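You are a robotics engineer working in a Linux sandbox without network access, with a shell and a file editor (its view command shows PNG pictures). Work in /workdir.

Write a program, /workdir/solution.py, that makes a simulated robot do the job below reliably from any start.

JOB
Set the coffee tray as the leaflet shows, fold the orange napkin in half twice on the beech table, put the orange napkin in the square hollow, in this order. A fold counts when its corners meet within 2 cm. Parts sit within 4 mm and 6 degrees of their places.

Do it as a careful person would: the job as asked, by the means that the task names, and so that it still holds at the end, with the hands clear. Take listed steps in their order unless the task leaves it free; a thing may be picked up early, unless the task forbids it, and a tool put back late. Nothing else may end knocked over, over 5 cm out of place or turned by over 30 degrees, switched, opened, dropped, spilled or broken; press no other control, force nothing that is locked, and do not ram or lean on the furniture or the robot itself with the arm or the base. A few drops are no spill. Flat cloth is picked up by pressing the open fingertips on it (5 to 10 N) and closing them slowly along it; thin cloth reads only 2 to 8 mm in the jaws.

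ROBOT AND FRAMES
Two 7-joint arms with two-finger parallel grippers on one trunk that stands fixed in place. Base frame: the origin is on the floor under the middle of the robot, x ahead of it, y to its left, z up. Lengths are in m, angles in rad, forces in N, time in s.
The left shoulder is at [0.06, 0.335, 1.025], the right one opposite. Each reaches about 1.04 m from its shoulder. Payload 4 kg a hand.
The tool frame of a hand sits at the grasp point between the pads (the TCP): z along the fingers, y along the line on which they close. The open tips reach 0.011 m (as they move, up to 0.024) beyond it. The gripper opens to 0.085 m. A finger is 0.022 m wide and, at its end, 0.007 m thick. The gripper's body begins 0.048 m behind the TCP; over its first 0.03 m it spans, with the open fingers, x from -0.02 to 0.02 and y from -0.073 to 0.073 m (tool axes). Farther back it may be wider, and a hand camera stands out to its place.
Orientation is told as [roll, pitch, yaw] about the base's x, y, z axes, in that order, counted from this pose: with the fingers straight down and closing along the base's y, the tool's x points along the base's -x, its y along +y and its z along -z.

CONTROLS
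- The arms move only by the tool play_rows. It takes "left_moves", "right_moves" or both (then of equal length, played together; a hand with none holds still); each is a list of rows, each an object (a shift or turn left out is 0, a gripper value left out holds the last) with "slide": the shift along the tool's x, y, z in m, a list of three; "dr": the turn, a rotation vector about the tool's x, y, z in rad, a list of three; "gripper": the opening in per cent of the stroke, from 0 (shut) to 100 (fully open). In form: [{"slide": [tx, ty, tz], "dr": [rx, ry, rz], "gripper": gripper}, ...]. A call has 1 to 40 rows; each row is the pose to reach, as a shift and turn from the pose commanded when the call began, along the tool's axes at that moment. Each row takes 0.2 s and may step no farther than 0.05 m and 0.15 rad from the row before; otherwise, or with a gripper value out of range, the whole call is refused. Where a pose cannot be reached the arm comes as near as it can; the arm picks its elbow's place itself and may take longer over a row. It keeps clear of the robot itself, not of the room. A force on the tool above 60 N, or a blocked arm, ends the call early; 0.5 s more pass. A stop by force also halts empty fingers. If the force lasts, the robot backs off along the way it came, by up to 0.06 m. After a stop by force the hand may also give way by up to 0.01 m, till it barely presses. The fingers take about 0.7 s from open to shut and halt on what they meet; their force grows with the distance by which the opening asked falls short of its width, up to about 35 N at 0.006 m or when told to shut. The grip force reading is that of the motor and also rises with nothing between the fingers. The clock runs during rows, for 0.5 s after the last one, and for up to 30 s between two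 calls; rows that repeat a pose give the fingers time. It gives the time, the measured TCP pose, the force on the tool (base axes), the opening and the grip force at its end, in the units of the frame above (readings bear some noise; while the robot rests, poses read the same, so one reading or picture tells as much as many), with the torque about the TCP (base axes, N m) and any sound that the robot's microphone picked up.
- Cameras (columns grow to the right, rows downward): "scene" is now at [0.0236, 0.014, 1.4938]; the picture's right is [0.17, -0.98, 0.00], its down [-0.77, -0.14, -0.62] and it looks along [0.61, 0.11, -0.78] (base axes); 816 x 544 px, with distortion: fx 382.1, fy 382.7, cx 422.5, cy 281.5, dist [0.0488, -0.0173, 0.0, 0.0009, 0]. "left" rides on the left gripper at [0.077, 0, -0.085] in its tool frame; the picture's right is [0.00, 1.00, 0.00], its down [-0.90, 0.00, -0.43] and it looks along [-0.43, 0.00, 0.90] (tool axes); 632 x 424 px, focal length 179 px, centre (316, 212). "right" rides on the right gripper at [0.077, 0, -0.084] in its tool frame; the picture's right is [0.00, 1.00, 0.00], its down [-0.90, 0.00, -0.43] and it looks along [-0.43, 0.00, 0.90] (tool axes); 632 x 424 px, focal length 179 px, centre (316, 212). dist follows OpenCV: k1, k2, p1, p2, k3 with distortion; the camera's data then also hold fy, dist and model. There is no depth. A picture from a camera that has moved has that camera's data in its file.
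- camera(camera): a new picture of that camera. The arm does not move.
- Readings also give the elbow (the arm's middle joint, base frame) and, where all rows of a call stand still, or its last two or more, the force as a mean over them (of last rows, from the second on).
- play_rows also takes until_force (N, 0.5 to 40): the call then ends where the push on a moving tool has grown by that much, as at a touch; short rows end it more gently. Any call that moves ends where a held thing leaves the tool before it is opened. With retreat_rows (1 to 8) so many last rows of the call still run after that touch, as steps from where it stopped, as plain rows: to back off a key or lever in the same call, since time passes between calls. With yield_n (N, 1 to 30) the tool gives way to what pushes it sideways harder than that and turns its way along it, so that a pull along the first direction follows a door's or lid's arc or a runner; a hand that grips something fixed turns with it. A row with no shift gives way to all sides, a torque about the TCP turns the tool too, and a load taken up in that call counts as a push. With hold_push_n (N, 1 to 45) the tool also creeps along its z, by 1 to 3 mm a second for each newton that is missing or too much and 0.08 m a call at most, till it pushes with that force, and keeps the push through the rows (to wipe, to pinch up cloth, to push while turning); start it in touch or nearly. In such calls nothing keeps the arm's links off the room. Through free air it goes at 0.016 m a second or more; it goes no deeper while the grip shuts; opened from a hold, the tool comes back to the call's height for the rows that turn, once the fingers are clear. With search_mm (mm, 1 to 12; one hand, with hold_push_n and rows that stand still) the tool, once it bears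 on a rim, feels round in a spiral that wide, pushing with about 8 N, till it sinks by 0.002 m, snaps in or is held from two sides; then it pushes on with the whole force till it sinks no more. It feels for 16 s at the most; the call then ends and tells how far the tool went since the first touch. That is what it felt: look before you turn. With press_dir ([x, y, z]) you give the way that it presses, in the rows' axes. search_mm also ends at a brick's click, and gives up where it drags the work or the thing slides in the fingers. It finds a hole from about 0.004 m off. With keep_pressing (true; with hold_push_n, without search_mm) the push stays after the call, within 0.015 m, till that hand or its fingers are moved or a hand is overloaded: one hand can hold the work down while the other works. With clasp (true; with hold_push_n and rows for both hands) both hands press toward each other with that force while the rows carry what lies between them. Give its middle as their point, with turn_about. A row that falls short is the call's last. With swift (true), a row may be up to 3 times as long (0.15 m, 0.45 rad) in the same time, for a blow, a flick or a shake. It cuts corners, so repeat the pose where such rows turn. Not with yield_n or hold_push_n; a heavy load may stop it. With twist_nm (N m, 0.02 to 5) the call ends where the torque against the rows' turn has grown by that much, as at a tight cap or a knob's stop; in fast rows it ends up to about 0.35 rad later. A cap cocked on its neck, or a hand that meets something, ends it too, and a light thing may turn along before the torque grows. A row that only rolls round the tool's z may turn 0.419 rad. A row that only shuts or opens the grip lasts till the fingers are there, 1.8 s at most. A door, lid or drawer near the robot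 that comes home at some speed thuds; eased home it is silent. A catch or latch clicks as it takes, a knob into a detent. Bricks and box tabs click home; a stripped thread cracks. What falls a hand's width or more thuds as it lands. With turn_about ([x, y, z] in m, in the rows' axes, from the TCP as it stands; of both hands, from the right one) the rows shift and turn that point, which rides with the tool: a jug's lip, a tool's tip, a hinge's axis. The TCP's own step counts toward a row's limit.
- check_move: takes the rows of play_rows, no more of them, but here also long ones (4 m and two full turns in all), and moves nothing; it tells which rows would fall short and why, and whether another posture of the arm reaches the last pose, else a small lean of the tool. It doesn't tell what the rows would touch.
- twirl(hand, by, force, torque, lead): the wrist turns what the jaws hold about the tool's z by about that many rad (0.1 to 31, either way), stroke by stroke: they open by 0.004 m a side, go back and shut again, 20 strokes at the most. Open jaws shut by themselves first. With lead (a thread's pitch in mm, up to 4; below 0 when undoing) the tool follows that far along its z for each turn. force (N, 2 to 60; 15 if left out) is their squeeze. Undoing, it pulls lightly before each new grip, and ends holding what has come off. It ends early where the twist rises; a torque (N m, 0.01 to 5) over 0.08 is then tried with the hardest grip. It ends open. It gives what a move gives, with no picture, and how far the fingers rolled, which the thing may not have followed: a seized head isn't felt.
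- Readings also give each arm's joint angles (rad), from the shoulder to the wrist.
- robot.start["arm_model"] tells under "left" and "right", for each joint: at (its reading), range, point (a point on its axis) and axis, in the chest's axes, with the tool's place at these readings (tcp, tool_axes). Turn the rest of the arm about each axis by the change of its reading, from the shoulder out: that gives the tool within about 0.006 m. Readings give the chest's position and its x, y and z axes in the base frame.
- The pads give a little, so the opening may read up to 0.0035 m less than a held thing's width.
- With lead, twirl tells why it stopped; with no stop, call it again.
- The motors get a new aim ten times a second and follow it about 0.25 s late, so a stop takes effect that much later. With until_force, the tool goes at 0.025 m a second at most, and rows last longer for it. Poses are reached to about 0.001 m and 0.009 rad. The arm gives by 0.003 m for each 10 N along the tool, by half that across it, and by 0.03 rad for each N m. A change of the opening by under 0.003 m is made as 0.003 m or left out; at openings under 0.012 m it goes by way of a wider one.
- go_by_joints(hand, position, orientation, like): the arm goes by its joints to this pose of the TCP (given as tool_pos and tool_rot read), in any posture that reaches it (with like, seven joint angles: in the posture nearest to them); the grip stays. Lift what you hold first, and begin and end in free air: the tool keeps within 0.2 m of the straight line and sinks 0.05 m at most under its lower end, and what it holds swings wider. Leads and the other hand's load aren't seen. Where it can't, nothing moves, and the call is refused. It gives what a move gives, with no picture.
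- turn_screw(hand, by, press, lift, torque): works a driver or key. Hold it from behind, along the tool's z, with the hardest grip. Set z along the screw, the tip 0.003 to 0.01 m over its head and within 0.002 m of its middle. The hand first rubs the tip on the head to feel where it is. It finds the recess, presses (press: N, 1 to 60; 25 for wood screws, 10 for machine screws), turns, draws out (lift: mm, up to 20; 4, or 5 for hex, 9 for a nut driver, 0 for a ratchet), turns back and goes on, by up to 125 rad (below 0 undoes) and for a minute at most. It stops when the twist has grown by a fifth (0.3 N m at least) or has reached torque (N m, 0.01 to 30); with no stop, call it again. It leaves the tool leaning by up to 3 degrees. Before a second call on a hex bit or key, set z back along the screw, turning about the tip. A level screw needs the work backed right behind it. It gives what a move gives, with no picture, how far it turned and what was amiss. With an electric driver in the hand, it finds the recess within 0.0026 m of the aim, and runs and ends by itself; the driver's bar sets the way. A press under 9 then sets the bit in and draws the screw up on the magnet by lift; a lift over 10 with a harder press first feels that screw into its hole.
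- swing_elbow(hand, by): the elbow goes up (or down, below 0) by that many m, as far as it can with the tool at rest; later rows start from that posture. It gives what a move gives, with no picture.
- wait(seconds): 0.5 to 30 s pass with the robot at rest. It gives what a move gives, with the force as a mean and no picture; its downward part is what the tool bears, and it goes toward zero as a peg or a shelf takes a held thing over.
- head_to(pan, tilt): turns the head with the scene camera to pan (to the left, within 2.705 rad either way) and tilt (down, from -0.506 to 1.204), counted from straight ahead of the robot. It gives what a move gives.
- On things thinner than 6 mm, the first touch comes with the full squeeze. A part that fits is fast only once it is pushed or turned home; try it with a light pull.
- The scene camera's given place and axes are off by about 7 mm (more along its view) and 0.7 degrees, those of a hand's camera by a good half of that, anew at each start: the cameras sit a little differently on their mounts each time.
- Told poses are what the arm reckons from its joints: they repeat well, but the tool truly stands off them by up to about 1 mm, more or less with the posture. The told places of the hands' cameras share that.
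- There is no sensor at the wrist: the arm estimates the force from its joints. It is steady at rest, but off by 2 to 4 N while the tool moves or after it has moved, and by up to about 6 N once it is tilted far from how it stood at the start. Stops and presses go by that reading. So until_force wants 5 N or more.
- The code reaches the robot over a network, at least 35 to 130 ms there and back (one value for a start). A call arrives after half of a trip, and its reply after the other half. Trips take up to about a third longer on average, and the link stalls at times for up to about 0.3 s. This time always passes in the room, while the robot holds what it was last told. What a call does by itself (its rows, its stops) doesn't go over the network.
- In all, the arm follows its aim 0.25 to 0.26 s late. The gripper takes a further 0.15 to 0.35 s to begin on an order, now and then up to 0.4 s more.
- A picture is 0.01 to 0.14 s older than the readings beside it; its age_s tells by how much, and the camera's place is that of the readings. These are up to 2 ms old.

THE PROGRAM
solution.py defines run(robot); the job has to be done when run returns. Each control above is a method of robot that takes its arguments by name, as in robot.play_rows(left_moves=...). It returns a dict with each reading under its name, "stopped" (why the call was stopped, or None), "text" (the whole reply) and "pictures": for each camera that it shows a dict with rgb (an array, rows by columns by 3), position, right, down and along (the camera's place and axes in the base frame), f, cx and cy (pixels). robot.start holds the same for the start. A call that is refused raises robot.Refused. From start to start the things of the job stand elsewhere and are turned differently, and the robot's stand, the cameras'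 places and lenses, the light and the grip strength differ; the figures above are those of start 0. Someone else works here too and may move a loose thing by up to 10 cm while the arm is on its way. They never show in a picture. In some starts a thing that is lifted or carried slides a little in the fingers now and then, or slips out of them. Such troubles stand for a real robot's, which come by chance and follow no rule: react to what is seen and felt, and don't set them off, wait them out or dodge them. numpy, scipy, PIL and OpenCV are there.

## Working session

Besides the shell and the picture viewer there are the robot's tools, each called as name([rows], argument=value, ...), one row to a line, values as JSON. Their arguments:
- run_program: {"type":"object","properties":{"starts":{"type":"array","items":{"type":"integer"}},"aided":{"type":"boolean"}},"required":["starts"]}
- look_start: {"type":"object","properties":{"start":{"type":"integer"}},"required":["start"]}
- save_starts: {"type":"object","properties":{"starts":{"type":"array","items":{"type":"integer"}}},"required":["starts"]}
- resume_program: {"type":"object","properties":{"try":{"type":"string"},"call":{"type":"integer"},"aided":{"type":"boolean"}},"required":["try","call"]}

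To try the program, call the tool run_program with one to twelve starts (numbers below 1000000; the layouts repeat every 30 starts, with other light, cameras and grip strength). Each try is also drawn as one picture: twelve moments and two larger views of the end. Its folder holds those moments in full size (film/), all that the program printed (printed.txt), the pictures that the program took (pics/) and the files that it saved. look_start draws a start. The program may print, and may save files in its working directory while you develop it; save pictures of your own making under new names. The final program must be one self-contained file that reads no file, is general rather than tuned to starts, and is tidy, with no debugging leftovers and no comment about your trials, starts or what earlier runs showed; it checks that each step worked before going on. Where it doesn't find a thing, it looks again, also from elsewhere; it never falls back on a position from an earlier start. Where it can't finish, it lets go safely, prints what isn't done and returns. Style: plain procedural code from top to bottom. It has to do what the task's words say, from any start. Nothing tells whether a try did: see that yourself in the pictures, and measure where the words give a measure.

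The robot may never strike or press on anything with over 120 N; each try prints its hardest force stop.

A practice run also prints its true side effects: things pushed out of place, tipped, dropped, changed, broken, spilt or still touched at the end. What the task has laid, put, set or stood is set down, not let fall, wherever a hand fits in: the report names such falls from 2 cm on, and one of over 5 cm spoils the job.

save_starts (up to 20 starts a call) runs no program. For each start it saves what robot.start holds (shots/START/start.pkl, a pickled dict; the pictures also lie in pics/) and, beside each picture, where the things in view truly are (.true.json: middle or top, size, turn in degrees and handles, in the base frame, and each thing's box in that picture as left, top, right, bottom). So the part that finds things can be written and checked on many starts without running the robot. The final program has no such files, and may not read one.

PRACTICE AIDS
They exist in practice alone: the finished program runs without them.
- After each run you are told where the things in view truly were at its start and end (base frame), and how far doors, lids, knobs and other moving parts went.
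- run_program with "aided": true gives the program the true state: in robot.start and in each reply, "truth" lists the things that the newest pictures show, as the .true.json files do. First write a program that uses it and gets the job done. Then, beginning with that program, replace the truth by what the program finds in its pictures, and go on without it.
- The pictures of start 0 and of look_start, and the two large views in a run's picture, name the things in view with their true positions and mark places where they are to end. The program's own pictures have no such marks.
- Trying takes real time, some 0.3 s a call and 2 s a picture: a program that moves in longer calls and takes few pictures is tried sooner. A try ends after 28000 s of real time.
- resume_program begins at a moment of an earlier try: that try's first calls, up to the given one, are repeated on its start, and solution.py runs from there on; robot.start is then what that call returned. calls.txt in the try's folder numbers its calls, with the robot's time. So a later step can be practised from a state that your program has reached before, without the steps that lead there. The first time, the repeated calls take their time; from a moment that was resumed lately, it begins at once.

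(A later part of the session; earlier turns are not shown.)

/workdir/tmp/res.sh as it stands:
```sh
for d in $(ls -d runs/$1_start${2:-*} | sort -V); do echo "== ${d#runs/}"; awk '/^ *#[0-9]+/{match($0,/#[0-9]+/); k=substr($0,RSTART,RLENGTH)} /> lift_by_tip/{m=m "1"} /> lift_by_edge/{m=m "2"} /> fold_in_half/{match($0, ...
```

run_program(starts=[31,43,40,20,23,25,27,28,29,35,38,49], aided=true)

```text
start 31: the program ran to its end; ended at 841 s after 390 calls; force stops 0; side effects: none; picture: runs/041_start31/film.png
truly, at the start (base frame, m): copper cup holder middle [0.619, 0.381, 0.763], turned -87.0 degrees; porcelain cup middle [0.65, 0.452, 0.765], turned 81.0 degrees; copper dome middle [0.729, 0.387, 0.763], turned -87.0 degrees; teal tumbler middle [0.734, 0.47, 0.781], turned -87.0 degrees; brass sweet dish middle [0.745, 0.553, 0.761], turned -87.0 degrees; pink sweet middle [0.596, 0.545, 0.752], turned -87.0 degrees; brass dish lid middle [0.67, 0.549, 0.76], turned -87.0 degrees; orange napkin middle [0.709, 0.152, 0.763], its own corners [[0.713, 0.152, 0.74], [0.816, 0.185, 0.743], [0.745, 0.146, 0.79], [0.585, 0.168, 0.741]], 19% lying open; beech table top [0.88, 0.13, 0.74], turned -90.0 degrees; square hollow top [0.632, -0.17, 0.748], turned -90.0 degrees; walnut coffee tray middle [0.68, -0.17, 0.748], turned -90.0 degrees; blue cup tray middle [0.675, 0.464, 0.747], turned -87.0 degrees
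truly, at the end (base frame, m): copper cup holder middle [0.619, 0.381, 0.763], turned -87.0 degrees; porcelain cup middle [0.65, 0.452, 0.765], turned 81.0 degrees; copper dome middle [0.729, 0.387, 0.763], turned -87.0 degrees; teal tumbler middle [0.734, 0.47, 0.781], turned -87.0 degrees; brass sweet dish middle [0.745, 0.553, 0.761], turned -87.0 degrees; pink sweet middle [0.596, 0.545, 0.752], turned -87.0 degrees; brass dish lid middle [0.67, 0.549, 0.76], turned -87.0 degrees; orange napkin middle [0.636, -0.171, 0.751], its own corners [[0.563, -0.239, 0.75], [0.574, -0.244, 0.753], [0.572, -0.244, 0.756], [0.567, -0.246, 0.749]], 27% lying open; beech table top [0.88, 0.13, 0.74], turned -90.0 degrees; square hollow top [0.632, -0.17, 0.748], turned -90.0 degrees; blue cup tray middle [0.675, 0.464, 0.747], turned -87.0 degrees; tomato mill crank middle [0.38, -0.798, 0.937], turned to 0.0 degrees (shut 0.0, open 360.0)
truly, parts that move: tomato mill crank turns from 0 (shut) to 360 (open) degrees: 0 at the start, 0 to 0 on the way, 0 at the end
Not in its place on the tray: the holder
Not in its place on the tray: the cup
Not in its place on the tray: the dome
Not in its place on the tray: the tumbler
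Not in its place on the tray: the dish
Not in its place on the tray: the sweet
Not in its place on the tray: the lid
Done: setting the coffee tray
Done: folding the napkin twice
Done: putting the napkin in the square hollow
real 3214 clock 840.9

start 43: the program ran to its end; ended at 894 s after 420 calls; force stops 0; side effects: none; picture: runs/041_start43/film.png
truly, at the start (base frame, m): copper cup holder middle [0.633, 0.338, 0.763], turned -89.0 degrees; porcelain cup middle [0.632, 0.423, 0.765], turned -89.0 degrees; copper dome middle [0.743, 0.34, 0.763], turned -89.0 degrees; teal tumbler middle [0.752, 0.423, 0.781], turned -89.0 degrees; brass sweet dish middle [0.766, 0.505, 0.761], turned -89.0 degrees; pink sweet middle [0.616, 0.503, 0.752], turned -89.0 degrees; brass dish lid middle [0.691, 0.504, 0.76], turned -89.0 degrees; orange napkin middle [0.727, 0.055, 0.76], its own corners [[0.708, 0.045, 0.741], [0.806, 0.075, 0.741], [0.67, 0.008, 0.768], [0.664, -0.004, 0.741]], 20% lying open; beech table top [0.88, 0.08, 0.74], turned -90.0 degrees; square hollow top [0.632, -0.22, 0.748], turned -90.0 degrees; blue cup tray middle [0.692, 0.419, 0.747], turned -89.0 degrees; walnut coffee tray middle [0.68, -0.22, 0.748], turned -90.0 degrees
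truly, at the end (base frame, m): copper cup holder middle [0.633, 0.338, 0.763], turned -89.0 degrees; porcelain cup middle [0.632, 0.423, 0.765], turned -89.0 degrees; copper dome middle [0.743, 0.34, 0.763], turned -89.0 degrees; teal tumbler middle [0.752, 0.423, 0.781], turned -89.0 degrees; brass sweet dish middle [0.766, 0.505, 0.761], turned -89.0 degrees; pink sweet middle [0.616, 0.503, 0.752], turned -89.0 degrees; brass dish lid middle [0.691, 0.504, 0.76], turned -89.0 degrees; orange napkin middle [0.633, -0.222, 0.751], its own corners [[0.563, -0.286, 0.759], [0.564, -0.288, 0.76], [0.565, -0.294, 0.761], [0.568, -0.287, 0.761]], 25% lying open; beech table top [0.88, 0.08, 0.74], turned -90.0 degrees; square hollow top [0.632, -0.22, 0.748], turned -90.0 degrees; blue cup tray middle [0.692, 0.419, 0.747], turned -89.0 degrees; tomato mill crank middle [0.38, -0.848, 0.937], turned to 0.0 degrees (shut 0.0, open 360.0); walnut coffee tray middle [0.68, -0.22, 0.748], turned -90.0 degrees
truly, parts that move: tomato mill crank turns from 0 (shut) to 360 (open) degrees: 0 at the start, 0 to 0 on the way, 0 at the end
Not in its place on the tray: the holder
Not in its place on the tray: the cup
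Not in its place on the tray: the dome
Not in its place on the tray: the tumbler
Not in its place on the tray: the dish
Not in its place on the tray: the sweet
Not in its place on the tray: the lid
Done: setting the coffee tray
Done: folding the napkin twice
Done: putting the napkin in the square hollow
real 3240 clock 893.7

start 40: the program ran to its end; ended at 952 s after 463 calls; force stops 0; side effects: none; picture: runs/041_start40/film.png
truly, at the start (base frame, m): copper cup holder middle [0.615, 0.469, 0.763], turned -152.0 degrees; porcelain cup middle [0.631, 0.561, 0.765], turned -89.0 degrees; copper dome middle [0.743, 0.478, 0.763], turned -89.0 degrees; teal tumbler middle [0.751, 0.562, 0.781], turned -89.0 degrees; brass sweet dish middle [0.764, 0.644, 0.761], turned -89.0 degrees; pink sweet middle [0.614, 0.64, 0.752], turned -89.0 degrees; brass dish lid middle [0.689, 0.642, 0.76], turned -89.0 degrees; orange napkin middle [0.628, 0.19, 0.758], its own corners [[0.615, 0.19, 0.741], [0.704, 0.242, 0.741], [0.627, 0.129, 0.76], [0.492, 0.184, 0.741]], 21% lying open; beech table top [0.88, 0.23, 0.74], turned -90.0 degrees; square hollow top [0.632, -0.07, 0.748], turned -90.0 degrees; blue cup tray middle [0.691, 0.557, 0.747], turned -89.0 degrees
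truly, at the end (base frame, m): copper cup holder middle [0.615, 0.469, 0.763], turned -152.0 degrees; porcelain cup middle [0.631, 0.561, 0.765], turned -89.0 degrees; copper dome middle [0.743, 0.478, 0.763], turned -89.0 degrees; teal tumbler middle [0.751, 0.562, 0.781], turned -89.0 degrees; brass sweet dish middle [0.764, 0.644, 0.761], turned -89.0 degrees; pink sweet middle [0.614, 0.64, 0.752], turned -89.0 degrees; brass dish lid middle [0.689, 0.642, 0.76], turned -89.0 degrees; orange napkin middle [0.683, 0.245, 0.75], its own corners [[0.764, 0.39, 0.741], [0.678, 0.292, 0.762], [0.744, 0.08, 0.751], [0.537, 0.242, 0.741]], 44% lying open; beech table top [0.88, 0.23, 0.74], turned -90.0 degrees; square hollow top [0.632, -0.07, 0.748], turned -90.0 degrees; walnut coffee tray middle [0.68, -0.07, 0.748], turned -90.0 degrees; blue cup tray middle [0.691, 0.557, 0.747], turned -89.0 degrees
truly, parts that move: tomato mill crank turns from 0 (shut) to 360 (open) degrees: 0 at the start, 0 to 0 on the way, 0 at the end
Traceback (most recent call last):
  File "solution.py", line 1963, in run
    try: _run(Spy(robot))
         ~~~~^^^^^^^^^^^^
  File "solution.py", line 1848, in run
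    do_job(done)
    ~~~~~~^^^^^^
  File "solution.py", line 1827, in do_job
    steps = fold_and_put_napkin()
  File "solution.py", line 1790, in fold_and_put_napkin
    world["score"] = late() and 1 / 0
                                ~~^~~
ZeroDivisionError: division by zero

real 3323 clock 951.8

start 20: the program ran to its end; ended at 909 s after 513 calls; force stops 0; side effects: none; picture: runs/041_start20/film.png
truly, at the start (base frame, m): copper cup holder middle [0.643, 0.331, 0.763], turned 26.0 degrees; porcelain cup middle [0.62, 0.42, 0.765], turned -81.0 degrees; copper dome middle [0.742, 0.354, 0.763], turned -81.0 degrees; teal tumbler middle [0.739, 0.437, 0.781], turned -81.0 degrees; brass sweet dish middle [0.74, 0.521, 0.761], turned -81.0 degrees; pink sweet middle [0.592, 0.496, 0.752], turned -81.0 degrees; brass dish lid middle [0.666, 0.508, 0.76], turned -81.0 degrees; orange napkin middle [0.707, 0.069, 0.761], its own corners [[0.702, 0.082, 0.741], [0.801, 0.114, 0.741], [0.718, 0.01, 0.786], [0.598, 0.089, 0.741]], 23% lying open; beech table top [0.88, 0.08, 0.74], turned -90.0 degrees; square hollow top [0.632, -0.22, 0.748], turned -90.0 degrees; walnut coffee tray middle [0.68, -0.22, 0.748], turned -90.0 degrees
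truly, at the end (base frame, m): copper cup holder middle [0.778, -0.155, 0.767], turned -58.0 degrees; porcelain cup middle [0.779, -0.156, 0.783], turned -140.0 degrees; copper dome middle [0.78, -0.156, 0.817], turned -92.0 degrees; teal tumbler middle [0.778, -0.216, 0.785], turned -98.0 degrees; brass sweet dish middle [0.779, -0.283, 0.765], turned -178.0 degrees; brass dish lid middle [0.779, -0.284, 0.792], turned -150.0 degrees; orange napkin middle [0.636, -0.221, 0.751], its own corners [[0.561, -0.29, 0.75], [0.564, -0.288, 0.752], [0.563, -0.288, 0.749], [0.563, -0.285, 0.749]], 27% lying open; beech table top [0.88, 0.08, 0.74], turned -90.0 degrees; square hollow top [0.632, -0.22, 0.748], turned -90.0 degrees; blue cup tray middle [0.68, 0.424, 0.747], turned -81.0 degrees; tomato mill crank middle [0.38, -0.847, 0.937], turned to 0.0 degrees (shut 0.0, open 360.0); walnut coffee tray middle [0.68, -0.22, 0.748], turned -90.0 degrees
truly, parts that move: tomato mill crank turns from 0 (shut) to 360 (open) degrees: 0 at the start, 0 to 0 on the way, 0 at the end
Done: setting the coffee tray
Done: folding the napkin twice
Done: putting the napkin in the square hollow
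real 2628 clock 909.3

start 23: the program ran to its end; ended at 1131 s after 638 calls; force stops 0; side effects: none; picture: runs/041_start23/film.png
truly, at the start (base frame, m): copper cup holder middle [0.633, 0.367, 0.763], turned 33.0 degrees; porcelain cup middle [0.615, 0.446, 0.765], turned -87.0 degrees; copper dome middle [0.729, 0.367, 0.763], turned -87.0 degrees; teal tumbler middle [0.735, 0.45, 0.781], turned -87.0 degrees; brass sweet dish middle [0.746, 0.533, 0.761], turned -87.0 degrees; pink sweet middle [0.596, 0.526, 0.752], turned -87.0 degrees; brass dish lid middle [0.671, 0.529, 0.76], turned -87.0 degrees; orange napkin middle [0.586, 0.159, 0.761], its own corners [[0.585, 0.134, 0.741], [0.676, 0.193, 0.742], [0.562, 0.102, 0.754], [0.481, 0.129, 0.741]], 20% lying open; beech table top [0.88, 0.13, 0.74], turned -90.0 degrees; square hollow top [0.632, -0.17, 0.748], turned -90.0 degrees; blue cup tray middle [0.675, 0.444, 0.747], turned -87.0 degrees; walnut coffee tray middle [0.68, -0.17, 0.748], turned -90.0 degrees
truly, at the end (base frame, m): copper cup holder middle [0.779, -0.103, 0.767], turned -16.0 degrees; porcelain cup middle [0.78, -0.103, 0.783], turned -140.0 degrees; copper dome middle [0.78, -0.102, 0.817], turned -164.0 degrees; teal tumbler middle [0.777, -0.166, 0.785], turned -102.0 degrees; brass sweet dish middle [0.778, -0.232, 0.765], turned -152.0 degrees; brass dish lid middle [0.779, -0.232, 0.792], turned -149.0 degrees; orange napkin middle [0.617, 0.118, 0.742], its own corners [[0.748, 0.265, 0.747], [0.46, 0.249, 0.738], [0.491, -0.04, 0.741], [0.769, -0.002, 0.756]], 96% lying open; beech table top [0.88, 0.13, 0.74], turned -90.0 degrees; square hollow top [0.632, -0.17, 0.748],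 turned -90.0 degrees; walnut coffee tray middle [0.68, -0.17, 0.748], turned -90.0 degrees; blue cup tray middle [0.675, 0.444, 0.747], turned -87.0 degrees
Traceback (most recent call last):
  File "solution.py", line 1963, in run
    try: _run(Spy(robot))
         ~~~~^^^^^^^^^^^^
  File "solution.py", line 1848, in run
    do_job(done)
    ~~~~~~^^^^^^
  File "solution.py", line 1827, in do_job
    steps = fold_and_put_napkin()
  File "solution.py", line 1790, in fold_and_put_napkin
    world["score"] = late() and 1 / 0
                                ~~^~~
ZeroDivisionError: division by zero

real 3432 clock 1131.4

start 25: the program ran to its end; ended at 1158 s after 624 calls; force stops 0; side effects: none; picture: runs/041_start25/film.png
truly, at the start (base frame, m): copper cup holder middle [0.604, 0.371, 0.763], turned 109.0 degrees; porcelain cup middle [0.611, 0.446, 0.765], turned -83.0 degrees; copper dome middle [0.731, 0.376, 0.763], turned -83.0 degrees; teal tumbler middle [0.731, 0.459, 0.781], turned -83.0 degrees; brass sweet dish middle [0.735, 0.543, 0.761], turned -83.0 degrees; pink sweet middle [0.586, 0.524, 0.752], turned -83.0 degrees; brass dish lid middle [0.661, 0.533, 0.76], turned -83.0 degrees; orange napkin middle [0.696, 0.071, 0.757], its own corners [[0.694, 0.088, 0.741], [0.796, 0.086, 0.742], [0.605, 0.053, 0.767], [0.579, 0.073, 0.741]], 20% lying open; beech table top [0.88, 0.13, 0.74], turned -90.0 degrees; square hollow top [0.632, -0.17, 0.748], turned -90.0 degrees; walnut coffee tray middle [0.68, -0.17, 0.748], turned -90.0 degrees
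truly, at the end (base frame, m): copper cup holder middle [0.777, -0.104, 0.767], turned 21.0 degrees; porcelain cup middle [0.776, -0.104, 0.783], turned -144.0 degrees; copper dome middle [0.776, -0.103, 0.817], turned -168.0 degrees; teal tumbler middle [0.778, -0.165, 0.785], turned -79.0 degrees; brass sweet dish middle [0.779, -0.233, 0.765], turned -153.0 degrees; brass dish lid middle [0.779, -0.233, 0.792], turned -150.0 degrees; orange napkin middle [0.635, -0.17, 0.751], its own corners [[0.564, -0.241, 0.75], [0.575, -0.242, 0.751], [0.575, -0.239, 0.752], [0.566, -0.244, 0.749]], 26% lying open; beech table top [0.88, 0.13, 0.74], turned -90.0 degrees; square hollow top [0.632, -0.17, 0.748], turned -90.0 degrees; blue cup tray middle [0.672, 0.449, 0.747], turned -83.0 degrees; tomato mill crank middle [0.38, -0.798, 0.937], turned to 0.0 degrees (shut 0.0, open 360.0)
truly, parts that move: tomato mill crank turns from 0 (shut) to 360 (open) degrees: 0 at the start, 0 to 0 on the way, 0 at the end
Done: setting the coffee tray
Done: folding the napkin twice
Done: putting the napkin in the square hollow
real 3432 clock 1158.2

start 27: the program ran to its end; ended at 1121 s after 598 calls; force stops 0; side effects: none; picture: runs/041_start27/film.png
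truly, at the start (base frame, m): copper cup holder middle [0.623, 0.378, 0.763], turned -83.0 degrees; porcelain cup middle [0.613, 0.462, 0.765], turned -83.0 degrees; copper dome middle [0.732, 0.391, 0.763], turned -83.0 degrees; teal tumbler middle [0.732, 0.475, 0.781], turned -83.0 degrees; brass sweet dish middle [0.737, 0.558, 0.761], turned -83.0 degrees; pink sweet middle [0.588, 0.539, 0.752], turned -83.0 degrees; brass dish lid middle [0.662, 0.549, 0.76], turned -83.0 degrees; orange napkin middle [0.707, 0.159, 0.76], its own corners [[0.704, 0.155, 0.741], [0.81, 0.18, 0.742], [0.731, 0.11, 0.773], [0.585, 0.131, 0.744]], 21% lying open; beech table top [0.88, 0.13, 0.74], turned -90.0 degrees; square hollow top [0.632, -0.17, 0.748], turned -90.0 degrees; blue cup tray middle [0.673, 0.464, 0.747], turned -83.0 degrees
truly, at the end (base frame, m): copper cup holder middle [0.777, -0.104, 0.767], turned -144.0 degrees; porcelain cup middle [0.777, -0.104, 0.783], turned -135.0 degrees; copper dome middle [0.777, -0.103, 0.817], turned -168.0 degrees; teal tumbler middle [0.779, -0.167, 0.785], turned -99.0 degrees; brass sweet dish middle [0.779, -0.233, 0.765], turned -145.0 degrees; brass dish lid middle [0.779, -0.232, 0.792], turned -146.0 degrees; orange napkin middle [0.633, -0.171, 0.751], its own corners [[0.56, -0.236, 0.749], [0.56, -0.234, 0.749], [0.564, -0.24, 0.756], [0.563, -0.241, 0.75]], 26% lying open; beech table top [0.88, 0.13, 0.74], turned -90.0 degrees; square hollow top [0.632, -0.17, 0.748], turned -90.0 degrees; blue cup tray middle [0.673, 0.464, 0.747], turned -83.0 degrees; tomato mill crank middle [0.38, -0.798, 0.937], turned to 0.0 degrees (shut 0.0, open 360.0)
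truly, parts that move: tomato mill crank turns from 0 (shut) to 360 (open) degrees: 0 at the start, 0 to 0 on the way, 0 at the end
Done: setting the coffee tray
Done: folding the napkin twice
Done: putting the napkin in the square hollow
real 2933 clock 1120.5

start 28: the program ran to its end; ended at 1277 s after 666 calls; force stops 0; side effects: none; picture: runs/041_start28/film.png
truly, at the start (base frame, m): copper cup holder middle [0.615, 0.371, 0.763], turned -93.0 degrees; porcelain cup middle [0.601, 0.459, 0.765], turned 116.0 degrees; copper dome middle [0.725, 0.365, 0.763], turned -93.0 degrees; teal tumbler middle [0.739, 0.448, 0.781], turned -93.0 degrees; brass sweet dish middle [0.758, 0.529, 0.761], turned -93.0 degrees; pink sweet middle [0.608, 0.536, 0.752], turned -93.0 degrees; brass dish lid middle [0.683, 0.532, 0.76], turned -93.0 degrees; orange napkin middle [0.7, 0.167, 0.762], its own corners [[0.696, 0.154, 0.741], [0.803, 0.187, 0.741], [0.712, 0.148, 0.792], [0.596, 0.161, 0.741]], 20% lying open; beech table top [0.88, 0.13, 0.74], turned -90.0 degrees; square hollow top [0.632, -0.17, 0.748], turned -90.0 degrees; blue cup tray middle [0.679, 0.448, 0.747], turned -93.0 degrees
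truly, at the end (base frame, m): copper cup holder middle [0.777, -0.104, 0.767], turned -158.0 degrees; porcelain cup middle [0.777, -0.103, 0.783], turned 63.0 degrees; copper dome middle [0.777, -0.103, 0.817], turned -169.0 degrees; teal tumbler middle [0.778, -0.166, 0.785], turned -109.0 degrees; brass sweet dish middle [0.778, -0.232, 0.765], turned -143.0 degrees; brass dish lid middle [0.778, -0.231, 0.792], turned -151.0 degrees; orange napkin middle [0.633, -0.168, 0.751], its own corners [[0.565, -0.238, 0.749], [0.565, -0.239, 0.751], [0.562, -0.239, 0.753], [0.564, -0.236, 0.754]], 26% lying open; beech table top [0.88, 0.13, 0.74], turned -90.0 degrees; square hollow top [0.632, -0.17, 0.748], turned -90.0 degrees; blue cup tray middle [0.679, 0.448, 0.747], turned -93.0 degrees; tomato mill crank middle [0.38, -0.798, 0.937], turned to 0.0 degrees (shut 0.0, open 360.0)
truly, parts that move: tomato mill crank turns from 0 (shut) to 360 (open) degrees: 0 at the start, 0 to 0 on the way, 0 at the end
Done: setting the coffee tray
Done: folding the napkin twice
Done: putting the napkin in the square hollow
real 3296 clock 1276.5

start 29: the program ran to its end; ended at 1018 s after 551 calls; force stops 0; side effects: none; picture: runs/041_start29/film.png
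truly, at the start (base frame, m): copper cup holder middle [0.631, 0.377, 0.763], turned -83.0 degrees; porcelain cup middle [0.665, 0.475, 0.765], turned -90.0 degrees; copper dome middle [0.74, 0.39, 0.763], turned -83.0 degrees; teal tumbler middle [0.741, 0.474, 0.781], turned -83.0 degrees; brass sweet dish middle [0.746, 0.557, 0.761], turned -83.0 degrees; pink sweet middle [0.597, 0.54, 0.752], turned -83.0 degrees; brass dish lid middle [0.672, 0.548, 0.76], turned -83.0 degrees; orange napkin middle [0.714, 0.069, 0.76], its own corners [[0.7, 0.077, 0.74], [0.795, 0.102, 0.741], [0.724, 0.037, 0.756], [0.585, 0.052, 0.741]], 21% lying open; beech table top [0.88, 0.13, 0.74], turned -90.0 degrees; square hollow top [0.632, -0.17, 0.748], turned -90.0 degrees; blue cup tray middle [0.682, 0.464, 0.747], turned -83.0 degrees
truly, at the end (base frame, m): copper cup holder middle [0.778, -0.103, 0.767], turned -98.0 degrees; porcelain cup middle [0.778, -0.102, 0.783], turned -147.0 degrees; copper dome middle [0.778, -0.101, 0.817], turned -167.0 degrees; teal tumbler middle [0.778, -0.165, 0.785], turned -105.0 degrees; brass sweet dish middle [0.778, -0.231, 0.765], turned -143.0 degrees; brass dish lid middle [0.778, -0.23, 0.792], turned -151.0 degrees; orange napkin middle [0.636, -0.173, 0.751], its own corners [[0.565, -0.242, 0.749], [0.565, -0.239, 0.75], [0.564, -0.241, 0.751], [0.567, -0.242, 0.752]], 27% lying open; beech table top [0.88, 0.13, 0.74], turned -90.0 degrees; square hollow top [0.632, -0.17, 0.748], turned -90.0 degrees; blue cup tray middle [0.682, 0.464, 0.747], turned -83.0 degrees; tomato mill crank middle [0.38, -0.798, 0.937], turned to 0.0 degrees (shut 0.0, open 360.0)
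truly, parts that move: tomato mill crank turns from 0 (shut) to 360 (open) degrees: 0 at the start, 0 to 0 on the way, 0 at the end
Done: setting the coffee tray
Done: folding the napkin twice
Done: putting the napkin in the square hollow
real 2733 clock 1018.4

start 35: the program ran to its end; ended at 1271 s after 672 calls; force stops 0; side effects: none; picture: runs/041_start35/film.png
truly, at the start (base frame, m): copper cup holder middle [0.606, 0.367, 0.763], turned -93.0 degrees; porcelain cup middle [0.646, 0.443, 0.765], turned -58.0 degrees; copper dome middle [0.716, 0.361, 0.763], turned -93.0 degrees; teal tumbler middle [0.73, 0.443, 0.781], turned -93.0 degrees; brass sweet dish middle [0.75, 0.524, 0.761], turned -93.0 degrees; pink sweet middle [0.6, 0.533, 0.752], turned -93.0 degrees; brass dish lid middle [0.675, 0.529, 0.76], turned -93.0 degrees; orange napkin middle [0.613, 0.083, 0.762], its own corners [[0.616, 0.078, 0.74], [0.743, 0.103, 0.742], [0.649, 0.043, 0.778], [0.495, 0.087, 0.741]], 25% lying open; beech table top [0.88, 0.13, 0.74], turned -90.0 degrees; square hollow top [0.632, -0.17, 0.748], turned -90.0 degrees; blue cup tray middle [0.67, 0.444, 0.747], turned -93.0 degrees
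truly, at the end (base frame, m): copper cup holder middle [0.778, -0.104, 0.767], turned -108.0 degrees; porcelain cup middle [0.778, -0.104, 0.783], turned -114.0 degrees; copper dome middle [0.778, -0.103, 0.817], turned -168.0 degrees; teal tumbler middle [0.778, -0.165, 0.785], turned -111.0 degrees; brass sweet dish middle [0.777, -0.231, 0.765], turned -150.0 degrees; brass dish lid middle [0.778, -0.23, 0.792], turned -158.0 degrees; orange napkin middle [0.63, -0.166, 0.751], its own corners [[0.563, -0.242, 0.75], [0.563, -0.24, 0.749], [0.563, -0.236, 0.756], [0.561, -0.232, 0.754]], 26% lying open; beech table top [0.88, 0.13, 0.74], turned -90.0 degrees; square hollow top [0.632, -0.17, 0.748], turned -90.0 degrees; blue cup tray middle [0.67, 0.444, 0.747], turned -93.0 degrees; tomato mill crank middle [0.38, -0.798, 0.937], turned to 0.0 degrees (shut 0.0, open 360.0)
truly, parts that move: tomato mill crank turns from 0 (shut) to 360 (open) degrees: 0 at the start, 0 to 0 on the way, 0 at the end
Done: setting the coffee tray
Done: folding the napkin twice
Done: putting the napkin in the square hollow
real 3425 clock 1270.8

start 38: the program ran to its end; ended at 917 s after 529 calls; force stops 0; side effects: none; picture: runs/041_start38/film.png
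truly, at the start (base frame, m): copper cup holder middle [0.619, 0.417, 0.763], turned -87.0 degrees; porcelain cup middle [0.605, 0.492, 0.765], turned -158.0 degrees; copper dome middle [0.729, 0.424, 0.763], turned -87.0 degrees; teal tumbler middle [0.734, 0.507, 0.781], turned -87.0 degrees; brass sweet dish middle [0.744, 0.59, 0.761], turned -87.0 degrees; pink sweet middle [0.594, 0.581, 0.752], turned -87.0 degrees; brass dish lid middle [0.669, 0.585, 0.76], turned -87.0 degrees; orange napkin middle [0.651, 0.198, 0.761], its own corners [[0.647, 0.206, 0.741], [0.753, 0.229, 0.744], [0.66, 0.16, 0.765], [0.519, 0.181, 0.741]], 22% lying open; beech table top [0.88, 0.18, 0.74], turned -90.0 degrees; square hollow top [0.632, -0.12, 0.748], turned -90.0 degrees; walnut coffee tray middle [0.68, -0.12, 0.748], turned -90.0 degrees
truly, at the end (base frame, m): copper cup holder middle [0.778, -0.054, 0.767], turned -131.0 degrees; porcelain cup middle [0.778, -0.053, 0.783], turned 149.0 degrees; copper dome middle [0.778, -0.054, 0.817], turned -166.0 degrees; teal tumbler middle [0.778, -0.117, 0.785], turned -109.0 degrees; brass sweet dish middle [0.778, -0.181, 0.765], turned -160.0 degrees; brass dish lid middle [0.779, -0.181, 0.792], turned -151.0 degrees; orange napkin middle [0.632, -0.123, 0.751], its own corners [[0.562, -0.194, 0.749], [0.564, -0.189, 0.75], [0.564, -0.193, 0.754], [0.565, -0.195, 0.754]], 26% lying open; beech table top [0.88, 0.18, 0.74], turned -90.0 degrees; square hollow top [0.632, -0.12, 0.748], turned -90.0 degrees; tomato mill crank middle [0.38, -0.748, 0.937], turned to 0.0 degrees (shut 0.0, open 360.0); blue cup tray middle [0.674, 0.501, 0.747], turned -87.0 degrees
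truly, parts that move: tomato mill crank turns from 0 (shut) to 360 (open) degrees: 0 at the start, 0 to 0 on the way, 0 at the end
Done: setting the coffee tray
Done: folding the napkin twice
Done: putting the napkin in the square hollow
real 2548 clock 916.7

start 49: the program ran to its end; ended at 991 s after 569 calls; force stops 0; side effects: none; picture: runs/041_start49/film.png
truly, at the start (base frame, m): copper cup holder middle [0.604, 0.343, 0.763], turned -95.0 degrees; porcelain cup middle [0.632, 0.421, 0.765], turned -157.0 degrees; copper dome middle [0.713, 0.333, 0.763], turned -95.0 degrees; teal tumbler middle [0.731, 0.415, 0.781], turned -95.0 degrees; brass sweet dish middle [0.753, 0.495, 0.761], turned -95.0 degrees; pink sweet middle [0.604, 0.508, 0.752], turned -95.0 degrees; brass dish lid middle [0.678, 0.502, 0.76], turned -95.0 degrees; orange napkin middle [0.684, 0.075, 0.766], its own corners [[0.687, 0.065, 0.744], [0.787, 0.084, 0.742], [0.694, 0.035, 0.785], [0.566, 0.087, 0.741]], 20% lying open; beech table top [0.88, 0.08, 0.74], turned -90.0 degrees; square hollow top [0.632, -0.22, 0.748], turned -90.0 degrees
truly, at the end (base frame, m): copper cup holder middle [0.777, -0.152, 0.767], turned -163.0 degrees; porcelain cup middle [0.776, -0.152, 0.783], turned 149.0 degrees; copper dome middle [0.777, -0.152, 0.817], turned -170.0 degrees; teal tumbler middle [0.777, -0.215, 0.785], turned -113.0 degrees; brass sweet dish middle [0.779, -0.281, 0.765], turned -160.0 degrees; brass dish lid middle [0.779, -0.281, 0.792], turned -160.0 degrees; orange napkin middle [0.634, -0.223, 0.751], its own corners [[0.564, -0.293, 0.75], [0.562, -0.293, 0.749], [0.564, -0.288, 0.753], [0.563, -0.287, 0.75]], 26%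 lying open; beech table top [0.88, 0.08, 0.74], turned -90.0 degrees; square hollow top [0.631, -0.219, 0.748], turned -90.0 degrees; blue cup tray middle [0.671, 0.417, 0.747], turned -95.0 degrees; tomato mill crank middle [0.38, -0.848, 0.937], turned to 0.0 degrees (shut 0.0, open 360.0); walnut coffee tray middle [0.679, -0.219, 0.748], turned -90.0 degrees
truly, parts that move: tomato mill crank turns from 0 (shut) to 360 (open) degrees: 0 at the start, 0 to 0 on the way, 0 at the end
Done: setting the coffee tray
Done: folding the napkin twice
Done: putting the napkin in the square hollow
real 2732 clock 991.1
```

```bash
cd /workdir && sh tmp/res.sh 041
```

```text
== 041_start20
#396 12q1s trail [16. -5.] -0.015 300 of 294 behind 204 w 1.2 1.7
#409 fold1 [9,140,1] [5,1,0] [-2,2,0] [11,-295,0] max 296 top 10 [298,149,303,146] [13,4]
#445 q1ss trail [ 20. -16.] -0.107 147 of 150 behind 200 w 2.0 2.0
#458 fold2 [24,-91,3] [1,4,1] [0,-3,-1] [2,5,-1] max 5 top 14 [155,150,153,152] [12,10]
#491 s put,outside -14
#491 fold2 [81,-375,10] [3,2,2] [0,-3,0] [2,5,-1] max 5 top 21 [147,144,148,146] [4,2]
== 041_start23
#450 1222q-1s trail [ 65. -43.] -0.215 155 of 280 behind 155 w 1.7 1.7
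#488 q0s trail [ 14. -36.] 0.001 293 of 248 behind 206 w 1.7 2.0
#638 q1sd22q-1ssX ZeroDivisionError
== 041_start25
#470 1222q0s trail [ 4. -9.] 0.024 285 of 281 behind 216 w 1.8 1.8
#475 trail [ 37. -12.] 0.014 285 of 281 behind 208 w 1.8 1.8
#513 q0s trail [16. -2.] 0.056 287 of 290 behind 204 w 1.8 1.8
#527 fold1 [17,142,1] [22,0,7] [-1,-1,3] [-10,-288,0] max 290 top 21 [289,150,298,148] [7,7]
#563 q1ss trail [ 20. -12.] -0.011 146 of 146 behind 200 w 2.1 2.1
#577 fold2 [27,-85,3] [0,5,1] [-1,-2,-1] [-7,0,-1] max 11 top 19 [145,149,150,149] [7,3]
#601 put,outside -11
#601 fold2 [96,-374,11] [0,3,1] [2,-3,-1] [-11,1,-1] max 11 top 28 [144,144,152,142] [7,-1]
== 041_start27
#478 1q1ssssX22q0s trail [ 15. -21.] -0.018 284 of 294 behind 205 w 1.7 1.7
#492 fold1 [14,125,3] [-1,-1,14] [5,-4,-2] [-2,-288,8] max 292 top 17 [294,146,300,149] [10,3]
#528 q1ss trail [ 20. -15.] -0.086 150 of 140 behind 200 w 2.0 2.3
#542 fold2 [25,-93,3] [-1,2,7] [-1,3,0] [-3,5,-2] max 11 top 14 [149,148,151,152] [7,6]
#575 s put,outside -15
#575 fold2 [83,-376,10] [1,1,6] [0,2,0] [-3,5,-1] max 10 top 20 [149,141,148,144] [4,-1]
== 041_start28
#474 12q-1ssss trail [92.  9.] 0.023 269 of 279 behind 128 w 1.9 9.2
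#512 q0s trail [ 9. -6.] 0.066 286 of 267 behind 211 w 1.5 1.9
#517 trail [38. -9.] 0.056 289 of 267 behind 207 w 1.5 1.9
#555 q0s trail [16.  7.] 0.04 286 of 293 behind 204 w 1.5 1.5
#569 fold1 [14,155,1] [4,1,1] [-3,3,9] [-2,-295,0] max 296 top 14 [293,147,297,146] [9,5]
#605 q1ss trail [ 19. -12.] -0.057 146 of 144 behind 201 w 1.9 1.9
#619 fold2 [21,-84,6] [1,4,1] [0,0,-2] [4,0,-3] max 7 top 12 [146,149,150,150] [8,5]
#643 put,outside -14
#643 fold2 [85,-371,13] [2,3,1] [0,1,-2] [3,0,-2] max 5 top 21 [146,146,149,146] [4,2]
== 041_start29
#402 1q1ssss trail [46. 26.] 0.215 248 of 290 behind 174 w 1.5 1.5
#440 q0s trail [14.  0.] 0.014 293 of 290 behind 206 w 1.5 1.5
#454 fold1 [16,147,1] [-1,2,1] [-3,2,4] [-2,-294,0] max 296 top 16 [296,141,297,147] [9,5]
#490 q1ss trail [ 18. -11.] -0.041 144 of 146 behind 202 w 2.1 2.1
#504 fold2 [19,-85,3] [1,0,1] [0,-4,-1] [1,3,-1] max 4 top 14 [149,149,150,154] [10,7]
#528 put,outside -15
#528 fold2 [87,-374,11] [3,-1,1] [0,-3,-1] [1,2,-1] max 4 top 21 [144,141,147,146] [2,0]
== 041_start31
#170 12212q1s FAULT clamp left 0
#215 Xq0s trail [ 79. -12.] 0.005 288 of 292 behind 141 w 1.6 2.4
#252 q0s trail [17.  2.] -0.003 297 of 291 behind 203 w 1.6 1.6
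#266 fold1 [16,148,1] [-1,2,3] [-2,0,2] [-3,-291,0] max 293 top 12 [297,147,299,146] [10,6]
#282 q1s FAULT clamp right 1
#298 X fold1 [34,-65,1] [-2,-1,4] [-2,-1,1] [291,3,1] max 293 top 11 [147,296,149,299] [9,8]
#316 q0 trail [17. -2.] -0.03 144 of 147 behind 203 w 1.9 1.9
#329 fold2 [29,-74,4] [-2,0,5] [6,-7,0] [-11,5,-3] max 13 top 22 [153,148,152,152] [8,8]
#343 FAULT clamp left 2
#361 X fold2 [35,-77,4] [-2,0,5] [5,-8,0] [-10,7,-3] max 13 top 22 [151,150,153,152] [9,9]
#385 put,outside -15
#385 fold2 [96,-379,13] [-2,0,3] [4,-7,-1] [-11,5,-3] max 12 top 31 [144,140,152,140] [7,-4]
== 041_start35
#431 12q-1ss trail [110. -23.] -0.145 258 of 294 behind 110 w 2.0 2.0
#469 q1s trail [  9. -29.] 0.02 204 of 233 behind 211 w 2.0 1.6
#505 q1s trail [ 96. -36.] -0.068 292 of 297 behind 124 w 2.0 10.8
#543 q0s trail [13. -2.] 0.046 295 of 294 behind 207 w 1.6 1.6
#557 fold1 [23,144,6] [-6,1,4] [2,1,1] [-17,-293,-4] max 294 top 12 [296,151,302,151] [12,8]
#611 q1ssss trail [17. -4.] -0.04 149 of 148 behind 203 w 2.0 2.0
#625 fold2 [17,-69,6] [1,-5,2] [-1,2,-1] [4,-10,-3] max 11 top 14 [152,153,153,149] [9,8]
#649 put,outside -11
#649 fold2 [83,-366,14] [2,-4,2] [0,2,-1] [2,-10,-4] max 10 top 23 [150,144,150,143] [5,0]
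== 041_start38
#415 12q0s trail [12. -4.] 0.065 292 of 297 behind 208 w 1.5 1.5
#420 trail [43. -6.] 0.06 292 of 297 behind 202 w 1.5 1.5
#433 fold1 [50,137,10] [-4,3,2] [3,-6,15] [-15,-284,-8] max 293 top 17 [296,146,302,149] [12,5]
#469 q1ss trail [ 21. -18.] -0.025 146 of 146 behind 199 w 1.9 1.9
#483 fold2 [26,-91,6] [0,-2,0] [-2,-6,-1] [0,4,-4] max 7 top 14 [152,150,154,152] [9,8]
#507 put,outside -20
#507 fold2 [89,-382,14] [1,-2,0] [-2,-5,-1] [0,4,-4] max 7 top 21 [145,143,147,143] [3,0]
== 041_start40
#138 12q-1ssss trail [ 88. -17.] -0.107 273 of 290 behind 132 w 1.6 2.0
#174 q0s trail [12. -9.] 0.025 279 of 294 behind 208 w 1.6 2.0
#201 q0 trail [16.  4.] 0.03 297 of 294 behind 204 w 1.6 1.6
#214 fold1 [14,150,1] [6,0,6] [-13,-13,4] [10,-281,6] max 294 top 14 [300,149,302,146] [12,5]
#254 q1sss FAULT drop right 1
#275 d fold1 [122,92,1] [-58,1,-1] [-17,-6,0] [-20,-112,0] max 123 top 43 [81,187,152,209] [-83,8]
#275 fold1 [122,92,1] [-58,1,-1] [-17,-6,0] [-20,-112,0] max 123 top 43 [81,187,152,209] [-83,8]
#363 12q1sss trail [203. -32.] -0.049 334 of 267 behind 17 w 2.0 2.0
#408 q0ss trail [ 63. -30.] -0.215 94 of 256 behind 157 w 1.6 1.3
#459 22 ZeroDivisionError
== 041_start43
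#134 122q-1s FAULT drop left 0
#231 d2q-1sss trail [94. -6.] -0.039 290 of 290 behind 126 w 2.0 2.0
#267 q0s trail [ 6. -9.] 0.007 287 of 282 behind 214 w 1.5 1.5
#272 trail [34. -6.] 0.004 290 of 282 behind 211 w 1.5 1.5
#308 q0s trail [12.  5.] 0.024 299 of 297 behind 208 w 1.5 1.5
#321 fold1 [10,150,2] [10,2,3] [0,0,2] [2,-294,-1] max 296 top 15 [298,147,300,144] [10,5]
#342 q1s FAULT clamp left 1
#361 X fold1 [30,-71,3] [-1,10,0] [1,0,2] [293,-6,-2] max 295 top 16 [150,297,147,300] [11,7]
#379 q0 trail [20. -0.] -0.037 146 of 150 behind 200 w 2.0 2.0
#392 fold2 [21,-75,5] [2,9,1] [-1,-1,-1] [1,5,-3] max 9 top 15 [152,150,154,150] [12,5]
#416 put,outside -20
#416 fold2 [88,-379,21] [3,7,0] [-1,2,-1] [-1,6,-1] max 8 top 25 [144,140,147,141] [2,-4]
== 041_start49
#470 122q1s trail [13.  2.] 0.02 293 of 290 behind 207 w 1.5 1.5
#483 fold1 [17,145,1] [-3,2,7] [6,-3,0] [-8,-291,4] max 296 top 22 [296,141,297,147] [7,3]
#510 q1s trail [18.  2.] -0.04 146 of 146 behind 202 w 2.1 2.1
#523 fold2 [19,-69,2] [0,0,3] [-2,1,0] [1,-6,-1] max 7 top 13 [149,149,150,150] [7,5]
#547 put,outside -18
#547 fold2 [84,-375,10] [1,-1,3] [-2,0,-1] [1,-6,0] max 6 top 21 [146,141,147,143] [2,-1]
```

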